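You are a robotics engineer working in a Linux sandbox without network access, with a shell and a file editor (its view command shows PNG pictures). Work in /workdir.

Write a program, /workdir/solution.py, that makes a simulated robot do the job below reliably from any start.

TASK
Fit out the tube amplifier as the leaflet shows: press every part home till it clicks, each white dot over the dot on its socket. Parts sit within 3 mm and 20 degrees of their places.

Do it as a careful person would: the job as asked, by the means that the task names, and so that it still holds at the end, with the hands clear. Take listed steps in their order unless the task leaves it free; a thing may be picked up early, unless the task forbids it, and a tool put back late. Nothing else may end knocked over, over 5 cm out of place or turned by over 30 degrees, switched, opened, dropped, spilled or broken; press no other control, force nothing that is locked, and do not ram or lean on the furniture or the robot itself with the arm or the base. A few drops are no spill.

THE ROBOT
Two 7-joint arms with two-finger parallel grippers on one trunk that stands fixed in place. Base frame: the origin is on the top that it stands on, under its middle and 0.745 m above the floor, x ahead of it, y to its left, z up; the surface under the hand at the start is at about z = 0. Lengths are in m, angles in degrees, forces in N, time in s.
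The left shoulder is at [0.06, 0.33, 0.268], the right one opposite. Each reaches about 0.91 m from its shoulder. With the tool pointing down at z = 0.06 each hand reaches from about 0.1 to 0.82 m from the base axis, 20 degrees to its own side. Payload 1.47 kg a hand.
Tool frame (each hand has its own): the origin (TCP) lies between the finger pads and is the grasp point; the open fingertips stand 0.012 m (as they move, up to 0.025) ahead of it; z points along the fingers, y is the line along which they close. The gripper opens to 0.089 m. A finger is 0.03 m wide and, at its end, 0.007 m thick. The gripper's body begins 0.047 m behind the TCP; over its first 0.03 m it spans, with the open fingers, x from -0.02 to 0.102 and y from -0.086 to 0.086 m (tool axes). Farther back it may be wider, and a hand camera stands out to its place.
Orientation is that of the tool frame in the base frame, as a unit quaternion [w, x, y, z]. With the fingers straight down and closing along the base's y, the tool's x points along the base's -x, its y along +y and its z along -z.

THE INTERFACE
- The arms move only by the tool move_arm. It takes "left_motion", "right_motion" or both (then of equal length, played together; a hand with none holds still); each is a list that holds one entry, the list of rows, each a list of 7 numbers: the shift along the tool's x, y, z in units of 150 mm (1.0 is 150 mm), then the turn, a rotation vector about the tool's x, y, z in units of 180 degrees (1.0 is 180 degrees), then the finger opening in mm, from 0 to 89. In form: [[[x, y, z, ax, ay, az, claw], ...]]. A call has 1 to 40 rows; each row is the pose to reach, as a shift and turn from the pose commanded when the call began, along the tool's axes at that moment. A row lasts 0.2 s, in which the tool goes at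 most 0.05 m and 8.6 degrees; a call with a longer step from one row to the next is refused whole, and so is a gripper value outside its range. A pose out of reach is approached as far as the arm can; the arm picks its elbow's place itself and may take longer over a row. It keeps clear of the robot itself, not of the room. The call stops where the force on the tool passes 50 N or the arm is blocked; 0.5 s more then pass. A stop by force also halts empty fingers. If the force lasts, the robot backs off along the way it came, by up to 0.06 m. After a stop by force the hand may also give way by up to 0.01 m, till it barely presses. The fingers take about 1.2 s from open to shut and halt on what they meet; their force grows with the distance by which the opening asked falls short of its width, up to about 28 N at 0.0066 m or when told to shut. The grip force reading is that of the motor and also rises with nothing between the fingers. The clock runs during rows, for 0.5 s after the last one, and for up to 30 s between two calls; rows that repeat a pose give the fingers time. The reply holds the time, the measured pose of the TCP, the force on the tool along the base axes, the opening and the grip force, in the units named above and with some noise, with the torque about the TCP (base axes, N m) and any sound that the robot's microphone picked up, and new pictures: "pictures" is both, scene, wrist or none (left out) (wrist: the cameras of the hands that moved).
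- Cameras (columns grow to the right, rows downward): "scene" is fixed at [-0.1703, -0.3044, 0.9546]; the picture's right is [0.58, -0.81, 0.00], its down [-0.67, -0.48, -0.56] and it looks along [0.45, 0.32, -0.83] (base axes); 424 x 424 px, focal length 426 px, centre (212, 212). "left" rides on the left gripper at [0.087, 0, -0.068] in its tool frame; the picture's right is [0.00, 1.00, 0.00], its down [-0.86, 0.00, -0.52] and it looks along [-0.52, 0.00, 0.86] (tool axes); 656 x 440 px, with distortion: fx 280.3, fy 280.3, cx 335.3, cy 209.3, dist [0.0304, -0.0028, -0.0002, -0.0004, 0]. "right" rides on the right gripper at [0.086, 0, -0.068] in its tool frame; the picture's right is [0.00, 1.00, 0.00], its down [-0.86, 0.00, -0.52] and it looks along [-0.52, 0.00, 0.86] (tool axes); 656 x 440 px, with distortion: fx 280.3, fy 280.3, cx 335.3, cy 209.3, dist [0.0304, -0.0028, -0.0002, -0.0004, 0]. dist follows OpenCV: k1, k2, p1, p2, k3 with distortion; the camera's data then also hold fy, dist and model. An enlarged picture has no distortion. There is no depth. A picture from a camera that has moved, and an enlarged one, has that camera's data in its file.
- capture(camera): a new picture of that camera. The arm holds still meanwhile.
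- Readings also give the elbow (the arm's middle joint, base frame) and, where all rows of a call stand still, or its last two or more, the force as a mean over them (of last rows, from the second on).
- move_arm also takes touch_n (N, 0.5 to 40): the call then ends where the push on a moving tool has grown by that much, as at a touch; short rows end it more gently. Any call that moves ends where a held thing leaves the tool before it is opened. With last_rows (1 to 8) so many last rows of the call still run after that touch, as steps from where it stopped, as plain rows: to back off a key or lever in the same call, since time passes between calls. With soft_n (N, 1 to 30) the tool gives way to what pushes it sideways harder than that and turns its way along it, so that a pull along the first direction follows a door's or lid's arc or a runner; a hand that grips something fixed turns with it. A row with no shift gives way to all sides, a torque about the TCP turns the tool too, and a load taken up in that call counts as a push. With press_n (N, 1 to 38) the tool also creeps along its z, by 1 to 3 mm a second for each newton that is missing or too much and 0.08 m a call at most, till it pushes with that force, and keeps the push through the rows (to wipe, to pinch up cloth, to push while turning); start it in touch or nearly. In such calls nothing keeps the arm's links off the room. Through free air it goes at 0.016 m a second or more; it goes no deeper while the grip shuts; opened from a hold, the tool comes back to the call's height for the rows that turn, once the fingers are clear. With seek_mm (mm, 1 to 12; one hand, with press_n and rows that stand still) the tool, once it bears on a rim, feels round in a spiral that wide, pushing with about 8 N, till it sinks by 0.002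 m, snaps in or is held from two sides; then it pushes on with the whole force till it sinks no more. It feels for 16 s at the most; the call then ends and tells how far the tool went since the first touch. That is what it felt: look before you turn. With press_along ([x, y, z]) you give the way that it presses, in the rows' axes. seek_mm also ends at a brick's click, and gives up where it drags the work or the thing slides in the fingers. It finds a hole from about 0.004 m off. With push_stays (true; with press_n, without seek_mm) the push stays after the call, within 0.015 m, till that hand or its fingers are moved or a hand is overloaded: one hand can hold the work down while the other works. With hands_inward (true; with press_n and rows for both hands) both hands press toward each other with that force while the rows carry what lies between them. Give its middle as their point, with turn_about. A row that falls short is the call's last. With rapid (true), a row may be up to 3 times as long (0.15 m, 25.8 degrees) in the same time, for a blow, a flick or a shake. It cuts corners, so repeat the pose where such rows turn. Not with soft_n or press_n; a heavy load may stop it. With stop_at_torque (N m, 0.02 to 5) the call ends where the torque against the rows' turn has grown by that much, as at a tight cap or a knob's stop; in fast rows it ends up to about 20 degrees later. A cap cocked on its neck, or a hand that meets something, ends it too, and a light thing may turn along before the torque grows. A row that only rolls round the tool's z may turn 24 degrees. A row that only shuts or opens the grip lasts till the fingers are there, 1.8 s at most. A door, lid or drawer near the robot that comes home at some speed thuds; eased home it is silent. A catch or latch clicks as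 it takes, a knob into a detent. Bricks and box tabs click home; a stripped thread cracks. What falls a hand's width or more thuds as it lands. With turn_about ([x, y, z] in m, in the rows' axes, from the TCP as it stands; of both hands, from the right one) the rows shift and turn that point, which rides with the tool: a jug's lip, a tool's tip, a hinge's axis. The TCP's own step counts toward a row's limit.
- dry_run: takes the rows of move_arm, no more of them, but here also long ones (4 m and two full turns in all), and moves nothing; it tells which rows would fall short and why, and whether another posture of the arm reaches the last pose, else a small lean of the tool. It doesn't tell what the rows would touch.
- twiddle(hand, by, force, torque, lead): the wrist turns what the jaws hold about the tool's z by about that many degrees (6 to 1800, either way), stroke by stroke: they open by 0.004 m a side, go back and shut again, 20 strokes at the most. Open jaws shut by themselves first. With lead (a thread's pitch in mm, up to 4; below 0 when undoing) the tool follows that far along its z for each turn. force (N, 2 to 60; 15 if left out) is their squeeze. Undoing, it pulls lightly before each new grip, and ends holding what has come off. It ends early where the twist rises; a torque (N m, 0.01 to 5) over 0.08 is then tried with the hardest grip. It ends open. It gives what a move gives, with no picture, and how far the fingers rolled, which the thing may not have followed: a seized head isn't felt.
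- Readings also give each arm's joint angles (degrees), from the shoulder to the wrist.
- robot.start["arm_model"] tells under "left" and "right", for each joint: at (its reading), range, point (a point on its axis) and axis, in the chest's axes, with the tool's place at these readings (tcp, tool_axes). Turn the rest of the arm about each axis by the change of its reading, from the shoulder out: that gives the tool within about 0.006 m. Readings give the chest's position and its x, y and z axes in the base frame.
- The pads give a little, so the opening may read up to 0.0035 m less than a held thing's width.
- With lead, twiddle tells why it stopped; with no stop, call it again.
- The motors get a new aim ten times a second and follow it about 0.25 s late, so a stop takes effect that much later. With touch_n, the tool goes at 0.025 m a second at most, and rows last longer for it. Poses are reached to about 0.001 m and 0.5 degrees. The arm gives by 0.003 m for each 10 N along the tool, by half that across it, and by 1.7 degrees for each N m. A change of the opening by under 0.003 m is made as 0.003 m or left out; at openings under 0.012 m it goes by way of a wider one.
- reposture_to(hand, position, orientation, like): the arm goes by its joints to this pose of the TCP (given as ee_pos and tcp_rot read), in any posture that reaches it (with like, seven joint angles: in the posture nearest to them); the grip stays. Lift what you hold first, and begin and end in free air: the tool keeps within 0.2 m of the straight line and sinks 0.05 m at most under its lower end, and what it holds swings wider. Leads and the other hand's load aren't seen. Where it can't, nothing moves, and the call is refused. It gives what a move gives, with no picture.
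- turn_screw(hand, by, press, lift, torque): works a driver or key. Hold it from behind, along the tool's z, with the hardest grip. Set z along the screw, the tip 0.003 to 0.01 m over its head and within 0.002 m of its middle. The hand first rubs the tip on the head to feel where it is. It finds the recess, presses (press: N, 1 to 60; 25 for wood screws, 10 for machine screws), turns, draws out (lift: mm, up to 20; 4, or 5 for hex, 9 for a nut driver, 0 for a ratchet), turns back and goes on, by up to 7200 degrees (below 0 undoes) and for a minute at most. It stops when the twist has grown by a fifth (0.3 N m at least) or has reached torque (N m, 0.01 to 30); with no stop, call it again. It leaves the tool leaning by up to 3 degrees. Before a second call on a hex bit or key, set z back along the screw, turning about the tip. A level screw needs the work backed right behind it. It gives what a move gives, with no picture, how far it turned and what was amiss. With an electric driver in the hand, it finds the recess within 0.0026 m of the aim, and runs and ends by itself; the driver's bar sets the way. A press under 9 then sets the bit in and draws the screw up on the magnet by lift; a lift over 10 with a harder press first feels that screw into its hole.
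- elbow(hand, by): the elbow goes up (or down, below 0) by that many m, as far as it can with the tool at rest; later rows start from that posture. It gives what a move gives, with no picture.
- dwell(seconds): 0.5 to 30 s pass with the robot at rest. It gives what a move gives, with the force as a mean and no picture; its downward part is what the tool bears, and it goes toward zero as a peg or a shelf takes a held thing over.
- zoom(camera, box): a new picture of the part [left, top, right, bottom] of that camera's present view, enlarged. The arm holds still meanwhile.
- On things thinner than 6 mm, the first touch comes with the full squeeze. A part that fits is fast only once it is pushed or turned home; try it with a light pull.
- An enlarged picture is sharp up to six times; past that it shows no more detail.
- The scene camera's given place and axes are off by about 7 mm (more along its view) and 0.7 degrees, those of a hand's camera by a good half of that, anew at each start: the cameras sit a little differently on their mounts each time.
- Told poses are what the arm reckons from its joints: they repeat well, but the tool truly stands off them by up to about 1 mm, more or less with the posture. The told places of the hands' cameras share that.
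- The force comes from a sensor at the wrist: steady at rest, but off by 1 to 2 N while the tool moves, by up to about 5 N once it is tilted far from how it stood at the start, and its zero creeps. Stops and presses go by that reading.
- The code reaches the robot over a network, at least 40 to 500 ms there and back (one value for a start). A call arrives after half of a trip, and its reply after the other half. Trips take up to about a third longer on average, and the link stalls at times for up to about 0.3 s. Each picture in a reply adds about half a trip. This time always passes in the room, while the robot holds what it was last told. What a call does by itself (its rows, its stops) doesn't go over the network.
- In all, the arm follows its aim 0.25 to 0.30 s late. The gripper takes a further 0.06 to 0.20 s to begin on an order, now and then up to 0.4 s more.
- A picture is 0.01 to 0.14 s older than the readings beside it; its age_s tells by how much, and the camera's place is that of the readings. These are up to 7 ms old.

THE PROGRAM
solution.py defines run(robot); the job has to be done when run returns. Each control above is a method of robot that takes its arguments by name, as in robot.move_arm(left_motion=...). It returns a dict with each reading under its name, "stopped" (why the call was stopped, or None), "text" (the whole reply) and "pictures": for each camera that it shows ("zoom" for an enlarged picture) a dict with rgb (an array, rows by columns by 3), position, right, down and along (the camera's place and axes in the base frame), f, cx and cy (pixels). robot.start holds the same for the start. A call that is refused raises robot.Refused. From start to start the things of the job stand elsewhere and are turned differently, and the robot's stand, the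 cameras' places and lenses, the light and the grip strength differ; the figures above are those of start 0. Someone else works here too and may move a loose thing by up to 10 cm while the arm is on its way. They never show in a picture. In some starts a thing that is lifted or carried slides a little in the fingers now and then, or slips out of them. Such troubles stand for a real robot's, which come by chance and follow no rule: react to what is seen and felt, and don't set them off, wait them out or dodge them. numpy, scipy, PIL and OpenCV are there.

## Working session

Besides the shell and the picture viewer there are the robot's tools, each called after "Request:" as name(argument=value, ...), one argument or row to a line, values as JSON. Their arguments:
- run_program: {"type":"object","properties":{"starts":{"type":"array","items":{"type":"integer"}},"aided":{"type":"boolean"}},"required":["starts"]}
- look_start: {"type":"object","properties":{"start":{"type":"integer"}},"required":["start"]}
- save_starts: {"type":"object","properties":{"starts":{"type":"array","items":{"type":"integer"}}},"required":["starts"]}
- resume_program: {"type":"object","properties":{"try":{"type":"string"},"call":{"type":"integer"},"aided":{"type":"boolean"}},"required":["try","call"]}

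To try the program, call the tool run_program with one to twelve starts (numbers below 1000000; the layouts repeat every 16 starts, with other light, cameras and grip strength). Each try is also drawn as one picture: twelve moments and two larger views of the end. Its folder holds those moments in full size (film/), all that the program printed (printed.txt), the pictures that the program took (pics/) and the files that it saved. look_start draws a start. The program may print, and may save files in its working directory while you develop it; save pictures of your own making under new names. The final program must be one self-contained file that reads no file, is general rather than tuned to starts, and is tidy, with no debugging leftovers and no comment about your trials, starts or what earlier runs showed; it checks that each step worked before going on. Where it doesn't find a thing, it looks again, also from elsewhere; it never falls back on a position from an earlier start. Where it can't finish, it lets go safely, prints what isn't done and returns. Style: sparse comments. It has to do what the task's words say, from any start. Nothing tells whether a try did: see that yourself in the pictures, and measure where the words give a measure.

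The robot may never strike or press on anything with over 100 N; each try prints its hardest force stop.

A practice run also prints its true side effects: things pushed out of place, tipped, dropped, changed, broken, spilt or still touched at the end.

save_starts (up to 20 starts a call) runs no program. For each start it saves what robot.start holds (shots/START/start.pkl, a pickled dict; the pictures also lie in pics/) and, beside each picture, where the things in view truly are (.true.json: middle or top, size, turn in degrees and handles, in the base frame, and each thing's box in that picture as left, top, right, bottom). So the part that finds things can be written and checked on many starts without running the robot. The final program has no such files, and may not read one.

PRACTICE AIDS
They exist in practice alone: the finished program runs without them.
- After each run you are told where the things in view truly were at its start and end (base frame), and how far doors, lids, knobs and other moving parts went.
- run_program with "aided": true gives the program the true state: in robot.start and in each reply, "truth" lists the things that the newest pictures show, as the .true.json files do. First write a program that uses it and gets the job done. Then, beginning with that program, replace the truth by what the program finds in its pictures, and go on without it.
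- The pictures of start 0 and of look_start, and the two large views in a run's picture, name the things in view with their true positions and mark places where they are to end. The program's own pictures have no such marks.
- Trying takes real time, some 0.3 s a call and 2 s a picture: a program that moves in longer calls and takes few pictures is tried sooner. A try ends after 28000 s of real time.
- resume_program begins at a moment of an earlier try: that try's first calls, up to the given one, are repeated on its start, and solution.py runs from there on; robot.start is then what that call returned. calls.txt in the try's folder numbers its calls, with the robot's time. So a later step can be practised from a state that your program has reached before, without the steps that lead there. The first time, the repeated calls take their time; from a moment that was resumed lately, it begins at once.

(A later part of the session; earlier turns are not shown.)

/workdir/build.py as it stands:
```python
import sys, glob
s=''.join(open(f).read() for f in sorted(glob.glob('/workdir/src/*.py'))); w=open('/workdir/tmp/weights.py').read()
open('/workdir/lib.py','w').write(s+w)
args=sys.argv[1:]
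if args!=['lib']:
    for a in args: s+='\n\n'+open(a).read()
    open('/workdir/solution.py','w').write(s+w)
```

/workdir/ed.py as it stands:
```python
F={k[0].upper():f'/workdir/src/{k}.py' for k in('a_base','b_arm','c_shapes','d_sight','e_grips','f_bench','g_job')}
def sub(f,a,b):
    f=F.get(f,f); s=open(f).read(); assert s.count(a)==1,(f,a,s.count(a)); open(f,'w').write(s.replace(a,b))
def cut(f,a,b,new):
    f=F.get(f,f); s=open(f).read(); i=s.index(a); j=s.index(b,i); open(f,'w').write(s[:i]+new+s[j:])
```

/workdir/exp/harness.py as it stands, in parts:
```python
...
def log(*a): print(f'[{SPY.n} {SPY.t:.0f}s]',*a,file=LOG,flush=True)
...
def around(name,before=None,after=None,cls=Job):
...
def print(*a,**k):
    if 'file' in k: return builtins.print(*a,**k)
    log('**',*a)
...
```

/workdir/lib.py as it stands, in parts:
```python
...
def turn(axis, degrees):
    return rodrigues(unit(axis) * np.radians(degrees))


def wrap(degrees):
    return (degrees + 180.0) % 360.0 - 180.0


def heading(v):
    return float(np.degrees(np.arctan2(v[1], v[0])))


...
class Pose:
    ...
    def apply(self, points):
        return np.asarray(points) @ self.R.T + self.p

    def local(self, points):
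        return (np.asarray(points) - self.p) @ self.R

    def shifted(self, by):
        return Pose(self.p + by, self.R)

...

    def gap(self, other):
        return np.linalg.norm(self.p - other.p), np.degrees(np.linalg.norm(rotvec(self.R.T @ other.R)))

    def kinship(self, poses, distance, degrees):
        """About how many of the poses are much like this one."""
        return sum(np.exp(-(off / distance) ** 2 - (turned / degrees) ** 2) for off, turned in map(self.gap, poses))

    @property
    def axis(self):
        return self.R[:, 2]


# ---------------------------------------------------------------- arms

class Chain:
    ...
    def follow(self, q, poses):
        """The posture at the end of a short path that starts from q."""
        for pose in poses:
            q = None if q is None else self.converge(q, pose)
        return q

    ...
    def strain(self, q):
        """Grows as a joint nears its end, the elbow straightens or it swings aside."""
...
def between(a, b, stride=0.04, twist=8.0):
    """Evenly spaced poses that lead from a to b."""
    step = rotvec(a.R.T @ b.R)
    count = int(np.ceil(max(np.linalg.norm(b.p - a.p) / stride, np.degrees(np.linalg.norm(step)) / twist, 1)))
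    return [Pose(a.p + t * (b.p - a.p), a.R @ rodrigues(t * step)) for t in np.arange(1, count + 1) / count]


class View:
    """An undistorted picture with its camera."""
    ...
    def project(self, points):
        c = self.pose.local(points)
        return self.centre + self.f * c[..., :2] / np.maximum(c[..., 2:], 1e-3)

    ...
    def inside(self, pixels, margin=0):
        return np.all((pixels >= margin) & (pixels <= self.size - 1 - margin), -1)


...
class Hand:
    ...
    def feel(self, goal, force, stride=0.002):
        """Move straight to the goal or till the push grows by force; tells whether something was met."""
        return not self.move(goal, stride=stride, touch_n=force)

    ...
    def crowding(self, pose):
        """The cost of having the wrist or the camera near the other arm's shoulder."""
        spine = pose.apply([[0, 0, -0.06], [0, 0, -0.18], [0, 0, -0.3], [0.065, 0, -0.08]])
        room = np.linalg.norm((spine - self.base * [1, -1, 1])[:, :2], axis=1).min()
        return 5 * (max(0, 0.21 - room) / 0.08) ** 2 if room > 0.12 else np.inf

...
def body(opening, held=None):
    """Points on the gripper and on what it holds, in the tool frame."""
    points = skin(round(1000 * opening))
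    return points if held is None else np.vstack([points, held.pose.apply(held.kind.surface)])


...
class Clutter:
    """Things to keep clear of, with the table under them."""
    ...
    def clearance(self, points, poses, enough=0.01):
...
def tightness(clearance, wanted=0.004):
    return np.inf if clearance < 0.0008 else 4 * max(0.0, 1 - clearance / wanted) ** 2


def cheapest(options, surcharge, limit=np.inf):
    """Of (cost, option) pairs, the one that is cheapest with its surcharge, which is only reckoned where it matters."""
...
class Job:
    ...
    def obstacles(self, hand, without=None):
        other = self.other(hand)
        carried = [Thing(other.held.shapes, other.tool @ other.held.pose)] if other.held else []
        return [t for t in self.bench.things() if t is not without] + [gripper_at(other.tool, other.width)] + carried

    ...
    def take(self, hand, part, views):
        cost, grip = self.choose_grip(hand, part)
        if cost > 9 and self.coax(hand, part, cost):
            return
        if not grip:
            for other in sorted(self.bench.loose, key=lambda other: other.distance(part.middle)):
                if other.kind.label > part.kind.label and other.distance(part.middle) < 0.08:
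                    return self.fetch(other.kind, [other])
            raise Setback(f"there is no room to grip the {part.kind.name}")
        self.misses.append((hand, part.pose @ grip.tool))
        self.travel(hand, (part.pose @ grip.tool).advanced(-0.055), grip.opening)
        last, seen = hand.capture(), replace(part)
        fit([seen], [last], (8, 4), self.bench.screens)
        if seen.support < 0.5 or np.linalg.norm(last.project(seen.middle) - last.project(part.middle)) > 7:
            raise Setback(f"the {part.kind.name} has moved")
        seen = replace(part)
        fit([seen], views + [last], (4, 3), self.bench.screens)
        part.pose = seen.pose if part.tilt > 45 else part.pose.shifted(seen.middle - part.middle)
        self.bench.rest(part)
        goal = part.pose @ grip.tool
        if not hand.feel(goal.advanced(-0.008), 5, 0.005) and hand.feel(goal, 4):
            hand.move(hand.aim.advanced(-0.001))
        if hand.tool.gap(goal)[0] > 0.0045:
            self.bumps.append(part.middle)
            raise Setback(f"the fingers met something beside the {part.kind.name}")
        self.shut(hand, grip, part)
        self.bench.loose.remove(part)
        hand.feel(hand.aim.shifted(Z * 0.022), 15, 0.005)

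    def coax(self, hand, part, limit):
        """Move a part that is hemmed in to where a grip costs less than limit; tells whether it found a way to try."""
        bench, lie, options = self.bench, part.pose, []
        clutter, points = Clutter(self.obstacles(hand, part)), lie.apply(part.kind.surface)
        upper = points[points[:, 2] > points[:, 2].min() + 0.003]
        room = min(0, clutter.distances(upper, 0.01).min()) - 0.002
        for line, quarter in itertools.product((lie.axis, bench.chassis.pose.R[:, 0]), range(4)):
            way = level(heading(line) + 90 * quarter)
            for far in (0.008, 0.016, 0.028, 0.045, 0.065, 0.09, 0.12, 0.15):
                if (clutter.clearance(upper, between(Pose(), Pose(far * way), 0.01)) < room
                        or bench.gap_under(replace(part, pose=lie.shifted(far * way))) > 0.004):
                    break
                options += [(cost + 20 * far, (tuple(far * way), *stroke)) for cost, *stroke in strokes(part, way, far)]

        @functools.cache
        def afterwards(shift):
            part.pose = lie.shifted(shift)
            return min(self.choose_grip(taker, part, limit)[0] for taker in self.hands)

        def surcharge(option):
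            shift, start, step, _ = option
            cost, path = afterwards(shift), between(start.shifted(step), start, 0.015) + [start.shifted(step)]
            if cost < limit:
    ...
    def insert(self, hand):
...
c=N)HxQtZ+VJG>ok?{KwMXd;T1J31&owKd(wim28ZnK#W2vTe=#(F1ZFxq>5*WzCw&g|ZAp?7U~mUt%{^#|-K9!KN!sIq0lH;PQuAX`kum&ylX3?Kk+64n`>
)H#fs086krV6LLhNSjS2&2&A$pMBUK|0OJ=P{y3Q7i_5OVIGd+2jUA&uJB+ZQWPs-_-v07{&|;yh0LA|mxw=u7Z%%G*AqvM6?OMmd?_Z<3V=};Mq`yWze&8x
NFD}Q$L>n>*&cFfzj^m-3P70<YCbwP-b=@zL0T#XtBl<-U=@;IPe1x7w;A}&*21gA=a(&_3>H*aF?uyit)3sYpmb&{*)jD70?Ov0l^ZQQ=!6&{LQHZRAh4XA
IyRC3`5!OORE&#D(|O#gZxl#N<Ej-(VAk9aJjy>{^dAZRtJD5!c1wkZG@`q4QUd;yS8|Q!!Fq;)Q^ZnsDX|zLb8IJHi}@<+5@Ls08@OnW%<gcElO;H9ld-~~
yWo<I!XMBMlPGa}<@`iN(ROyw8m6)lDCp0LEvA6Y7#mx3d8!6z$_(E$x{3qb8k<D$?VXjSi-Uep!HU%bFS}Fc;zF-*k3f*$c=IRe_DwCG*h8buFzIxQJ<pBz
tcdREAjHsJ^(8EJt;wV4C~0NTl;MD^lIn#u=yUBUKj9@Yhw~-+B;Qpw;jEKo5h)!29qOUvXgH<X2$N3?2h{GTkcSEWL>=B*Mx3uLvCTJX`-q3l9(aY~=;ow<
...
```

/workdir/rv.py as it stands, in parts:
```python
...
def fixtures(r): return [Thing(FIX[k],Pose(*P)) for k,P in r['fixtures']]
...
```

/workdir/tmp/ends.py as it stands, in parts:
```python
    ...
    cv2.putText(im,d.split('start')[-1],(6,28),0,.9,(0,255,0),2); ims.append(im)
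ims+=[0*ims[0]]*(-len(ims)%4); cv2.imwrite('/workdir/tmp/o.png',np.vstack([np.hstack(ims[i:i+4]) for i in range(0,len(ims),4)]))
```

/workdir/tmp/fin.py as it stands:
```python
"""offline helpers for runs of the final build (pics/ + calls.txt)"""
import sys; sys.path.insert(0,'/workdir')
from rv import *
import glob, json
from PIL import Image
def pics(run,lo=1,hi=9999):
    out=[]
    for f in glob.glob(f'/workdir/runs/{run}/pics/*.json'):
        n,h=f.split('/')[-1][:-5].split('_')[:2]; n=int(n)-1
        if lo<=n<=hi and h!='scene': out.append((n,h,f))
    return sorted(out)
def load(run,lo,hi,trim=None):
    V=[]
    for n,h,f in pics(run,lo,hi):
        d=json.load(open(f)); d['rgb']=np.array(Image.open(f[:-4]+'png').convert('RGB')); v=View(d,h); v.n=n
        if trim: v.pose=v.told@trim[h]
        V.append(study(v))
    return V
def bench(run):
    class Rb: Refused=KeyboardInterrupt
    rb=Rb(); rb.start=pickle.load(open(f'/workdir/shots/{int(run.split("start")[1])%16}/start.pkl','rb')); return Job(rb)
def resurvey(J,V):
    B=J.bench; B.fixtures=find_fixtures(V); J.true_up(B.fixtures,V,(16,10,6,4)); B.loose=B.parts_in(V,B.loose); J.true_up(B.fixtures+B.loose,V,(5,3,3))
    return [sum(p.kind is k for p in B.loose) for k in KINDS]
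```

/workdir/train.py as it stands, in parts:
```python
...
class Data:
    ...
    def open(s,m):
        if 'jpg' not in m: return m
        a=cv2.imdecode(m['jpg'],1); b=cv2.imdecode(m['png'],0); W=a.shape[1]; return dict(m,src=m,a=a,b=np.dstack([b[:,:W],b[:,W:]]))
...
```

```bash
cd /workdir; export OMP_NUM_THREADS=1; python3 - <<'E'
import sys; sys.path.insert(0,'tmp')
from fin import *
ims=[]
for run in ('042_start209','042_start210','042_start215','042_start216','040_start201','040_start202'):
    xs=np.arange(1.0,-.4,-.004); ys=np.arange(1.0,-1.0,-.004); G=np.stack(np.meshgrid(xs,ys,[0.],indexing='ij'),-1)[:,:,0]
    best=np.full(G.shape[:2],1e9); out=np.zeros(G.shape,np.uint8)
    for n,h,f in pics(run,1,48):
        d=json.load(open(f)); d['rgb']=np.array(Image.open(f[:-4]+'png').convert('RGB')); v=View(d,h)
        px=v.project(G); ok=v.inside(px)&(v.pose.local(G)[...,2]>.05)&(px[...,1]<250); c=np.linalg.norm(G-v.pose.p,axis=-1)+1e9*~ok
        im=cv2.remap(v.rgb,px[...,0].astype('f'),px[...,1].astype('f'),1); m=c<best; out[m]=im[m]; best[m]=c[m]
    for y in np.arange(-.8,.81,.2): cv2.line(out,(int((1-y)/.004),0),(int((1-y)/.004),350),(0,255,0) if abs(y)>.01 else (255,0,0),1)
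    for x in np.arange(-.2,.81,.2): cv2.line(out,(0,int((1-x)/.004)),(500,int((1-x)/.004)),(0,255,0) if abs(x)>.01 else (255,0,0),1)
    cv2.putText(out,run[-3:],(5,25),0,.8,(255,255,0),2); ims.append(out[:350,:500])
Image.fromarray(np.vstack([np.hstack(ims[:3]),np.hstack(ims[3:])])).save('tmp/o.png')
E
```

```text
(no output)
```

View /workdir/tmp/o.png

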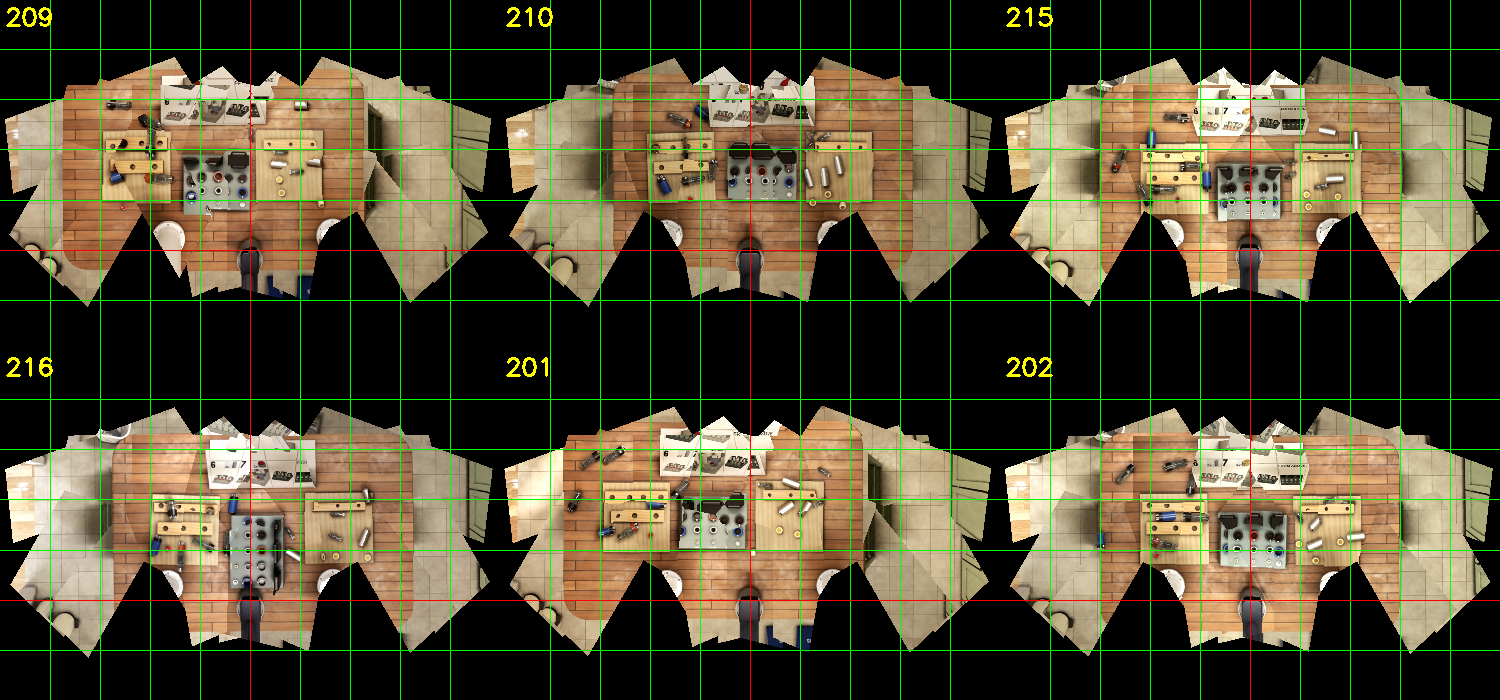

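```bash
cd /workdir; sed -n '/^class Clutter/,/^def best_grip/p' src/c_shapes.py src/e_grips.py | sed -n 1,60p; grep -n "^def body" -A14 src/*.py | cut -d- -f3-; grep -n "^def tightness" -A8 src/*.py | cut -d- -f3-;  grep -n "^def cheapest" -A16 src/*.py | cut -d- -f3-; cat fake.py
```

```text
class Clutter:
    """Things to keep clear of, with the table under them."""

    def __init__(self, things, table=0.0):
        self.table = table
        self.shapes = [(thing.pose, shape) for thing in things for shape in thing.shapes]
        corners = [pose.apply(shape.corners) for pose, shape in self.shapes]
        self.low, self.high = (np.reshape([end(c, 0) for c in corners], (-1, 3)) for end in (np.min, np.max))

    def distances(self, points, enough):
        least = np.minimum(points[:, 2] - self.table, enough)
        low, high = self.low - enough, self.high + enough
        for i in np.nonzero(np.all((low < points.max(0)) & (high > points.min(0)), 1))[0]:
            near = np.nonzero(np.all((points > low[i]) & (points < high[i]), 1))[0]
            pose, shape = self.shapes[i]
            least[near] = np.minimum(least[near], shape.distance(pose.local(points[near])))
        return least

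    def clearance(self, points, poses, enough=0.01):
        least = enough
        for pose in poses:
            least = min(least, self.distances(pose.apply(points), enough).min())
            if least < -0.006:
                break
        return least


def tightness(clearance, wanted=0.004):
    return np.inf if clearance < 0.0008 else 4 * max(0.0, 1 - clearance / wanted) ** 2


def cheapest(options, surcharge, limit=np.inf):
    """Of (cost, option) pairs, the one that is cheapest with its surcharge, which is only reckoned where it matters."""
    best, choice = limit, None
    for rank, (cost, option) in enumerate(sorted(options, key=lambda pair: pair[0])):
        if cost >= best or (choice and rank > 1000):
            break
        total = cost + surcharge(option)
        if total < best:
            best, choice = total, option
    return best, choice


@dataclass
class Grip:
    """A tool pose in the part's frame. CROWN serves to press it home, WAIST to hand it over, SHIFT to lay it elsewhere."""
    cost: float
    use: str
    tool: Pose
    width: float
    opening: float

    def approach(self, part):
        tool = part @ self.tool
        return [tool.advanced(-back) for back in (0.003, 0.01, 0.02, 0.035, 0.06)]


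def with_openings(cost, use, tool, width):
    return [Grip(cost + extra, use, tool, width, width + play)
            for play, extra in ((0.016, 0), (0.01, 0.3), (0.006, 1.2)) if width + play <= OPEN]
src/e_grips.py:22:def body(opening, held=None):
    """Points on the gripper and on what it holds, in the tool frame."""
    points = skin(round(1000 * opening))
    return points if held is None else np.vstack([points, held.pose.apply(held.kind.surface)])


def gripper_at(tool, opening):
    return Thing([Hull(piece) for piece in gripper(opening)], tool)


class Clutter:
    """Things to keep clear of, with the table under them."""

    def __init__(self, things, table=0.0):
        self.table = table
src/e_grips.py:59:def tightness(clearance, wanted=0.004):
    return np.inf if clearance < 0.0008 else 4 * max(0.0, 1 - clearance / wanted) ** 2


def cheapest(options, surcharge, limit=np.inf):
    """Of (cost, option) pairs, the one that is cheapest with its surcharge, which is only reckoned where it matters."""
    best, choice = limit, None
    for rank, (cost, option) in enumerate(sorted(options, key=lambda pair: pair[0])):
        if cost >= best or (choice and rank > 1000):
src/e_grips.py:63:def cheapest(options, surcharge, limit=np.inf):
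    """Of (cost, option) pairs, the one that is cheapest with its surcharge, which is only reckoned where it matters."""
    best, choice = limit, None
    for rank, (cost, option) in enumerate(sorted(options, key=lambda pair: pair[0])):
        if cost >= best or (choice and rank > 1000):
            break
        total = cost + surcharge(option)
        if total < best:
            best, choice = total, option
    return best, choice


@dataclass
class Grip:
    """A tool pose in the part's frame. CROWN serves to press it home, WAIST to hand it over, SHIFT to lay it elsewhere."""
    cost: float
    use: str
"""kinematic stand-in: python3 fake.py layouts..."""
import sys, time, traceback; sys.path.insert(0,'/workdir')
from raster import layout, loadc, RUNS
from lib import *; import lib, pickle
np.set_printoptions(precision=2,suppress=True,linewidth=170)
class R: Refused=KeyboardInterrupt
def shuffle(B,seed):
    r=np.random.default_rng(seed); L=B.fixtures[3].pose.p; d=np.array([r.choice([.548,.597])-L[0],r.choice([-.05,0,.05,.1,.15])-L[1],0])
    for t in B.fixtures+B.loose: t.pose=t.pose.shifted(d)
    old=B.chassis.pose; turned=r.choice([0,0,180])+r.normal(0,2); B.chassis.pose=old.rolled(turned)
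    def room(p): return Clutter([t for t in B.things() if t is not p],table=-1).distances(p.pose.apply(p.kind.surface),.02).min()
    hard=Clutter(B.stand+B.fixtures[:1],table=-1); moved=[]
    for p in B.loose:
        if hard.distances(p.pose.apply(p.kind.surface),.01).min()<0 or not .1<p.middle[0]<.6 or not -.5<p.middle[1]<.7 or r.random()<.35:
            while 1:
                k=p.kind; a=level(r.uniform(0,360)) if k.waists or r.random()<.2 else Z; m=np.array([r.uniform(.1,.58),r.uniform(-.48,.68),0]); g=B.ground(along(m-a*k.length/2,a).apply(k.surface))
                if np.ptp(g)>0 or g[0]>.011: continue
                m[2]=g[0]+(k.length/2 if a[2] else k.radius); p.pose=along(m-a*k.length/2,a); c=room(p)
                if c>.0003 and (c<.004 or r.random()<.1): break
    return f'd{(d*1000).round()[:2]} C{(B.chassis.pose.p*1000).round()[:2]}{heading(B.chassis.pose.R[:,0]):.0f}'
def play(seed,verbose):
    k=seed%16; rb=R(); rb.start=pickle.load(open(f'/workdir/shots/{k}/start.pkl','rb')); J=Job(rb); fx,parts=layout(k); out=[]
    def survey(): J.sweep(); J.stale=False; out.append('SURVEY')
    import signal; signal.signal(signal.SIGALRM,lambda *a:1/0); signal.alarm(400)
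    J.bench.fixtures=[Thing(CHASSIS,loadc(RUNS[k])['C'])]+[Thing(s,P) for s,P in fx]; J.bench.loose=[Thing([kd],P) for kd,P in parts]
    tag=shuffle(J.bench,seed) if seed>15 else ''
    J.survey=survey; J.recheck=J.confirm=lambda *a:0; J.bench.update=lambda *a:0
    def measure(h,v): h.sure=True; h.held.keyed=True; h.held.pose=h.held.pose if not h.held.kind.dot or getattr(h.held,'r',0) else h.held.pose.rolled(0); h.held.r=1
    J.measure=measure
    def push(h,seat,goal):
        h.move(goal); J.ear.clicks+=1; out.append(f'>{h.name[0]}{J.best_seat(h,h.held,h.width)[0]:.1f}')
    J.push=push
    for n in ('pass_over','set_down','coax'):
        def g(*a,f=getattr(J,n),n=n): out.append(n[:3]); return f(*a)
        setattr(J,n,g)
    tv=J.travel
    def travel(h,goal,*a):
        try: tv(h,goal,*a)
        except Setback: out.append(f'[{sys._getframe(1).f_code.co_name} {h.aim.p} q{np.degrees(h.q).round()} -> {goal.p} {np.degrees(h.chain.solve(goal)).round()}]'); raise
    J.travel=travel; sh=J.shut
    def shut(h,grip,part):
        h.fake=grip.width-.0005
        if part in J.bench.loose: out.append(f'| {part.kind.name[:3]} {h.name[0]}{grip.use[0].upper()}{J.choose_grip(h,part)[0]:.1f}'+(f'@{angle(h.tool.axis,-Z):.0f}' if angle(h.tool.axis,-Z)>20 else ''))
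        sh(h,grip,part)
    J.shut=shut
    sd=J.set_down
    def set_down(h):
        n=len(J.bench.loose); sd(h); p=J.bench.loose[-1]; out.append(f't{p.tilt:.0f}')
        up=not p.kind.waists and p.tilt<45 or p.tilt<10; low=.01 if J.bench.floors()(p.middle[None]+.05*X)!=0 else 0
        a=Z if up else unit(p.pose.axis*[1,1,0]); m=p.middle*[1,1,0]+Z*(.01+(p.kind.length/2 if up else p.kind.radius)); p.pose=along(m-a*p.kind.length/2,a)
    J.set_down=set_down
    def hm(h,goal,opening=None,stride=.03,**o):
        q=h.chain.follow(h.q,between(h.aim,goal))
        if q is None or h.chain.strain(q)==np.inf: out.append('!short'); return False
        h.q=q; h.aim=h.tool=goal
        if o.get('touch_n')==3 and stride<.0012: return False
        if opening is not None: h.asked=opening; h.width=opening or getattr(h,'fake',0)
        return True
    def sw(h,goal,posture): h.q=posture; h.aim=h.tool=goal; return True
    Hand.move=hm; Hand.swing_to=sw; Hand.capture=lambda h:V(h.tool@h.mount); lib.sense=lambda *a:1; lib.print=lambda s:out.append('**'+s[9:])
    def fit(things,*a,**k):
        for t in things: t.matched=t.seen=100
    lib.fit=fit; t=time.process_time()
    try:
        for kind in KINDS: J.fit_all(kind)
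        J.clear_hands()
    except Exception: out.append(traceback.format_exc()[-600:])
    print(seed,tag,sum(s.filled for s in J.bench.seats),f'cpu {time.process_time()-t:.0f}',[(p.kind.name[:3],(p.middle*1000).round().astype(int).tolist()) for p in J.bench.loose][:4],' '.join(out)[:1300] if verbose else ' '.join(o for o in (' '.join(out)).split('|') if '*' in o or '!' in o or 'Trace' in o or 'File' in o)[:420],flush=True)
class V:
    def __init__(s,p): s.pose=p
    def within(s,p): return s
    def project(s,p): return np.zeros(2)
if __name__=='__main__':
    for k in sys.argv[1:]: play(int(k.strip('v')),'v' in k)
```

```bash
cd /workdir; export OMP_NUM_THREADS=1; cp -r src tmp/src_042; python3 - <<'E'
from ed import *
sub('G',"""        hand.feel(hand.aim.shifted(Z * 0.022), 15, 0.005)

""","""        hand.feel(hand.aim.shifted(Z * 0.022), 15, 0.005)
        self.bring_in(hand)

    def bring_in(self, hand):
        \"\"\"Carry a part low till it is well away from the table's edges, for it would roll far if it fell from high up.\"\"\"
        points, clutter = body(hand.width, hand.held), Clutter(self.obstacles(hand))
        out = (hand.aim.apply(hand.held.middle) - self.bench.middle) * [1, 1, 0]
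        inward = np.clip(out, [-0.1, -0.28, 0], [0.06, 0.28, 0]) - out
        options = [(up + (1 - share) / 6, (hand.aim.shifted(Z * up), share * inward))
                   for up in np.arange(0, 0.1, 0.01) for share in (1, 0.75, 0.5) if share * np.linalg.norm(inward) > 0.025]

        def surcharge(option):
            raised, step = option
            goal = raised.shifted(step)
            way = between(raised, goal, 0.01) + between(goal, goal.shifted(Z * 0.16))
            if clutter.clearance(points, way, 0.02) < 0.013:
                return np.inf
            return (hand.chain.strain(hand.chain.follow(hand.q, way[::4])) + hand.crowding(goal)) / 100

        choice = cheapest(options, surcharge)[1]
        if choice and not hand.feel(choice[0], 15, 0.005):
            hand.feel(choice[0].shifted(choice[1]), 5, 0.005)

""")
sub('F',"""    @property
    def screens(self):""","""    @property
    def middle(self):
        return np.mean([board.pose.p for board in self.fixtures[1:3]], 0)

    @property
    def screens(self):""")
sub('fake.py',"""    tv=J.travel
""","""    bi=J.bring_in
    def bring_in(h):
        p=h.aim.p; bi(h); o=h.aim.apply(h.held.middle)-J.bench.middle; left=np.linalg.norm((np.clip(o,[-.1,-.28,0],[.06,.28,0])-o)[:2]); d=h.aim.p-p
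        if left>.025 or d.any(): out.append(f'in{1000*np.hypot(*d[:2]):.0f}^{1000*d[2]:.0f}'+(f'left{1000*left:.0f}' if left>.025 else ''))
    J.bring_in=bring_in
    tv=J.travel
""")
E
python3 build.py lib; (timeout 560 python3 fake.py v0 v2 v4 v6 v8 v10 v12 v14 > tmp/f0.log 2>&1 &); timeout 560 python3 fake.py v1 v3 v5 v7 v9 v11 v13 v15 > tmp/f1.log 2>&1; sleep 15; for f in tmp/f0.log tmp/f1.log; do python3 - $f <<'E'
import sys,re
for l in open(sys.argv[1]): print(l[:18],' '.join(re.findall(r'in\d+\^-?\d+(?:left\d+)?|!short|\*\*[^|]*|Trace.*',l)))
E
done
```

```text
0  17 cpu 59 [] SU in40^0 in95^10left32 in25^10 in148^10 in127^0 in154^20 in224^30 in69^10 in29^0 in99^10 in62^0
2  17 cpu 45 [] SU in135^50 in138^40 in26^0 in105^0 in0^0left154 in61^10 in27^30 in72^20 in36^20 in36^0 in70^10 in31^0
4  17 cpu 161 [] S !short in0^30left52 in59^10 in144^10 in165^70 in253^20 in78^10 in152^0 in120^10 in54^10 in87^10 in0^0left103
6  17 cpu 46 [] SU in117^20left39 in123^10 in189^40 in0^0left93 in109^10 in143^20 in151^30 in104^10 in85^0 in94^20 in54^0 in53^10 in112^0 in74^80
1  17 cpu 37 [] SU in64^10 in205^50 in106^20 in105^10 in90^0 in60^10 in50^20 in64^90 in50^20 in187^20 in130^0 in161^10 in30^0 in99^10 in50^0
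3  17 cpu 38 [] SU in48^10 in25^10 in100^20 in174^30 in61^0 in88^20 in128^20 in84^20 in62^0 in60^10 in91^10 in105^10 !short in0^0left108
5  17 cpu 52 [] SU in141^20 in0^0left182 in123^0 in36^90left36 in154^40 in67^20 in88^20 in77^10 in61^0 in89^10 !short in0^0left89
7  17 cpu 68 [] SU in240^30 in184^40 in0^0left139 !short in0^0left68 in147^20 in55^90 in164^20 in61^0 in132^20 in70^0
9  17 cpu 46 [] SU in62^0 in271^30 in220^30 in267^30 in27^90left27 in149^10 in200^30 in62^50 in142^20 in82^20 in78^10 in58^0 in42^50
11  17 cpu 36 [] S in89^70left89 in25^20 in71^20 in69^90 in115^30 in97^10 in106^20 in104^20 in45^0 in129^0 !short in0^0left146
13  17 cpu 37 [] S in129^10 in25^10 in191^40 in158^10 in130^20 in147^0 in120^10 in91^0 in73^0
15  17 cpu 41 [] S in216^20left72 in216^40 in169^30 in44^30 in136^0 in108^10 in118^0 in146^90 in51^10 in146^10 in77^10
```

```bash
cd /workdir; export OMP_NUM_THREADS=1; python3 - <<'E'
from ed import *
cut('G',"    def bring_in(self, hand):","    def coax(",'''    def bring_in(self, hand):
        """Carry a part low till it is well away from the table's edges, for it would roll far if it fell from high up."""
        points, clutter = body(hand.width, hand.held), Clutter(self.obstacles(hand))
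        out = (hand.aim.apply(hand.held.middle) - self.bench.middle) * [1, 1, 0]
        inward = np.clip(out, [-0.1, -0.28, 0], [0.06, 0.28, 0]) - out
        steps = {tuple(inward * [x, y, 0]) for x, y in itertools.product((1, 0.7, 0.4, 0), repeat=2)}
        options = [(up + np.linalg.norm(inward - step), (hand.aim.shifted(Z * up), step))
                   for up in np.arange(0, 0.1, 0.01) for step in steps if np.linalg.norm(step) > 0.025]

        def surcharge(option):
            raised, step = option
            way = between(raised, raised.shifted(step), 0.01)
            way += between(way[-1], way[-1].shifted(Z * 0.16))
            if clutter.clearance(points, way, 0.02) < 0.013:
                return np.inf
            postures = itertools.accumulate(way, lambda q, pose: hand.chain.follow(q, [pose]), initial=hand.q)
            return (max(map(hand.chain.strain, postures)) + hand.crowding(way[-1])) / 100

        choice = cheapest(options, surcharge, 0.06 + np.linalg.norm(inward))[1]
        if choice and not hand.feel(choice[0], 15, 0.005):
            hand.feel(choice[0].shifted(choice[1]), 5, 0.005)

''')
sub('fake.py',"(f'left{1000*left:.0f}' if left>.025 else '')","(f'left{1000*left:.0f}@{1000*o[0]:.0f},{1000*o[1]:.0f}' if left>.04 else '')")
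E
python3 build.py lib; cat > tmp/fk.sh <<'E'
cd /workdir; export OMP_NUM_THREADS=1
timeout 560 python3 fake.py v0 v2 v4 v6 v8 v10 v12 v14 > tmp/f0.log 2>&1 &
timeout 560 python3 fake.py v1 v3 v5 v7 v9 v11 v13 v15 > tmp/f1.log 2>&1; wait
cat tmp/f0.log tmp/f1.log | python3 -c "
import sys,re
for l in sys.stdin: print(l[:16],' '.join(re.findall(r'in\d+\^-?\d+(?:left\S+)?|!short|\*\*[^|]*|Trace.*',l)))"
E
sh tmp/fk.sh
```

```text
0  17 cpu 54 []  in40^0 in90^10 in25^10 in148^10 in127^0 in154^20 in224^30 in69^10 in29^0 in99^10 in62^0
2  17 cpu 48 []  in135^50 in138^40 in26^0 in105^0 in0^0left154@214,227 in61^10 in27^30 in72^20 in36^20 in36^0 in70^10 in31^0
4  17 cpu 147 [] in36^40 in59^10 in144^10 in165^70 in253^20 in78^10 in152^0 in120^10 in54^10 in87^10 in31^0left98@-100,378
6  17 cpu 46 []  in127^10 in123^10 in189^40 in0^0left93@153,114 in109^10 in143^20 in151^30 in104^10 in85^0 in94^20 in54^0 in53^10 in112^0 in30^20left44@104,145
8  17 cpu 104 [] in36^20 in88^0 in41^40 in142^10 in73^0 in154^10 in51^40left77@-38,-357 in0^0left143@-115,-422 in113^0 in73^0 in96^0
10  17 cpu 48 [] in47^0 in193^40 in268^40 in116^90 in125^0left188@-49,468 in63^0 in75^20 in40^20 in124^20 in60^20 in136^20 in78^0 in97^0 in55^90
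1  17 cpu 33 []  in64^10 in194^20 in106^20 in105^10 in90^0 in60^10 in50^20 in26^30 in50^20 in187^20 in130^0 in161^10 in30^0 in99^10 in50^0
3  17 cpu 38 []  in48^10 in25^10 in100^20 in174^30 in61^0 in88^20 in128^20 in84^20 in62^0 in60^10 in91^10 in105^10 in108^20
5  17 cpu 55 []  in141^20 in0^0left182@242,266 in123^0 in0^0left73@133,96 in152^30 in67^20 in88^20 in77^10 in61^0 in89^10 in89^10
7  17 cpu 62 []  in240^30 in184^30 in0^0left139@-62,419 in27^0left41@-39,321 in147^20 in55^90 in164^20 in61^0 in132^20 in70^0
9  17 cpu 39 []  in62^0 in271^30 in220^30 in267^30 in37^90 in149^10 in200^30 in62^50 in142^20 in82^20 in78^10 in58^0 in42^50
11  17 cpu 38 [] in149^40left63@60,343 in25^20 in71^20 in69^90 in115^30 in97^10 in106^20 in104^20 in45^0 in129^0 in146^70
13  17 cpu 38 [] in129^10 in25^10 in191^40 in158^10 in130^20 in147^0 in120^10 in91^0 in73^0
15  17 cpu 49 [] in202^20left86@54,366 in216^40 in169^30 in44^30 in136^0 in108^10 in118^0 in146^90 in51^10 in146^10 in77^10
```

```bash
cd /workdir; export OMP_NUM_THREADS=1; python3 - <<'E'
from ed import *
cut('G',"    def bring_in(self, hand):","    def coax(",'''    def bring_in(self, hand):
        """Carry a part low till it is well away from the table's edges, for it would roll far if it fell from high up."""
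        start, points, clutter, options = hand.aim, body(hand.width, hand.held), Clutter(self.obstacles(hand)), []
        out = (start.apply(hand.held.middle) - self.bench.middle) * [1, 1, 0]
        inward = np.clip(out, [-0.1, -0.28, 0], [0.06, 0.28, 0]) - out
        for step in {tuple(inward * [x, y, 0]) for x, y in itertools.product((1, 0.7, 0.4, 0), repeat=2)}:
            swivel = wrap(heading(start.p + step - hand.base) - heading(start.p - hand.base))
            options += [(up + abs(turned) / 5000 + np.linalg.norm(inward - step),
                         (start.shifted(Z * up), Pose(start.p + step + Z * up, turn(Z, turned) @ start.R)))
                        for up in np.arange(0, 0.1, 0.01) for turned in (0, swivel) if np.linalg.norm(step) > 0.025]

        def surcharge(option):
            way = between(*option, 0.01, 3) + between(option[1], option[1].shifted(Z * 0.16))
            cost = 3 * tightness(clutter.clearance(points, way, 0.02) - 0.002, 0.012) + hand.crowding(option[1])
            postures = itertools.accumulate(way, lambda q, pose: hand.chain.follow(q, [pose]), initial=hand.q)
            return (cost + max(map(hand.chain.strain, postures))) / 100 if cost < np.inf else cost

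        choice = cheapest(options, surcharge, 0.06 + np.linalg.norm(inward))[1]
        if choice and not hand.feel(choice[0], 15, 0.005):
            hand.feel(choice[1], 5, 0.005)

''')
E
python3 build.py lib; sh tmp/fk.sh
```

```text
0  17 cpu 62 []  in40^0 in90^0 in25^0 in148^10 in127^0 in154^10 in224^30 in69^10 in29^0 in99^0 in62^0
2  17 cpu 45 []  in135^40 in138^30 in26^0 in105^0 in154^70 in61^10 in27^30 in72^20 in36^20 in36^0 in70^0 in31^0
4  17 cpu 164 [] in52^30 in59^0 in144^10 in165^60 in253^20 in78^10 in152^0 in120^0 in54^0 in87^0 in50^0left58@-100,338
6  17 cpu 50 []  in127^10 in123^0 in189^40 in93^90 in109^0 in143^20 in151^20 in104^10 in85^0 in94^20 in54^0 in53^0 in112^0 in52^20
8  17 cpu 108 [] in36^10 in88^0 in41^40 in142^10 in73^0 in154^10 in128^40 in59^0left87@-100,-367 in73^0 in73^0 in96^0
10  17 cpu 48 [] in67^0 in193^30 in268^30 in116^20 in313^70 in63^0 in75^20 in40^20 in124^20 in60^20 in136^10 in78^0 in97^0 in55^80
1  17 cpu 39 []  in64^0 in205^40 in106^20 in105^0 in90^0 in60^10 in50^20 in26^20 in50^20 in187^20 in130^0 in161^0 in30^0 in99^0 in50^0
3  17 cpu 40 []  in48^0 in25^0 in100^10 in174^10 in61^0 in88^20 in128^20 in84^20 in62^0 in60^0 in91^0 in105^0 in108^20
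5  17 cpu 51 []  in141^20 in182^10 in123^0 in73^90 in154^30 in67^20 in88^20 in77^0 in61^0 in89^0 in89^10
7  17 cpu 70 []  in240^30 in184^30 in0^0left139@-62,419 in68^0 in147^20 in55^80 in164^20 in61^0 in132^20 in70^0
9  17 cpu 48 []  in62^0 in271^30 in220^30 in267^30 in53^90 in149^10 in200^30 in62^50 in142^20 in82^20 in78^10 in58^0 in42^40
11  17 cpu 41 [] in149^30left63@60,343 in25^20 in71^20 in69^90 in115^30 in97^10 in106^20 in104^20 in45^0 in129^0 in146^70
13  17 cpu 39 [] in129^0 in25^0 in191^40 in158^10 in130^20 in147^0 in120^10 in91^0 in73^0
15  17 cpu 51 [] in288^30 in216^30 in169^30 in44^30 in136^0 in108^10 in118^0 in146^80 in51^0 in146^0 in77^0
```

```bash
cd /workdir; export OMP_NUM_THREADS=1; cat > exp/x.py <<'E'
CAP=3300
def _bi0(J,hand):
    J._p=hand.aim.p; J._T={i:t for i,t in enumerate(SPY.truth)}
def _bi1(J,r,hand):
    d=(hand.tool.p-J._p)*1000; log('    brought',r,d.round(),'STOP' if 'as much as was asked' in SPY.last else '','F',hand.force)
around('bring_in',_bi0,_bi1)
E
python3 build.py exp/harness.py exp/x.py
```

```text
(no output)
```

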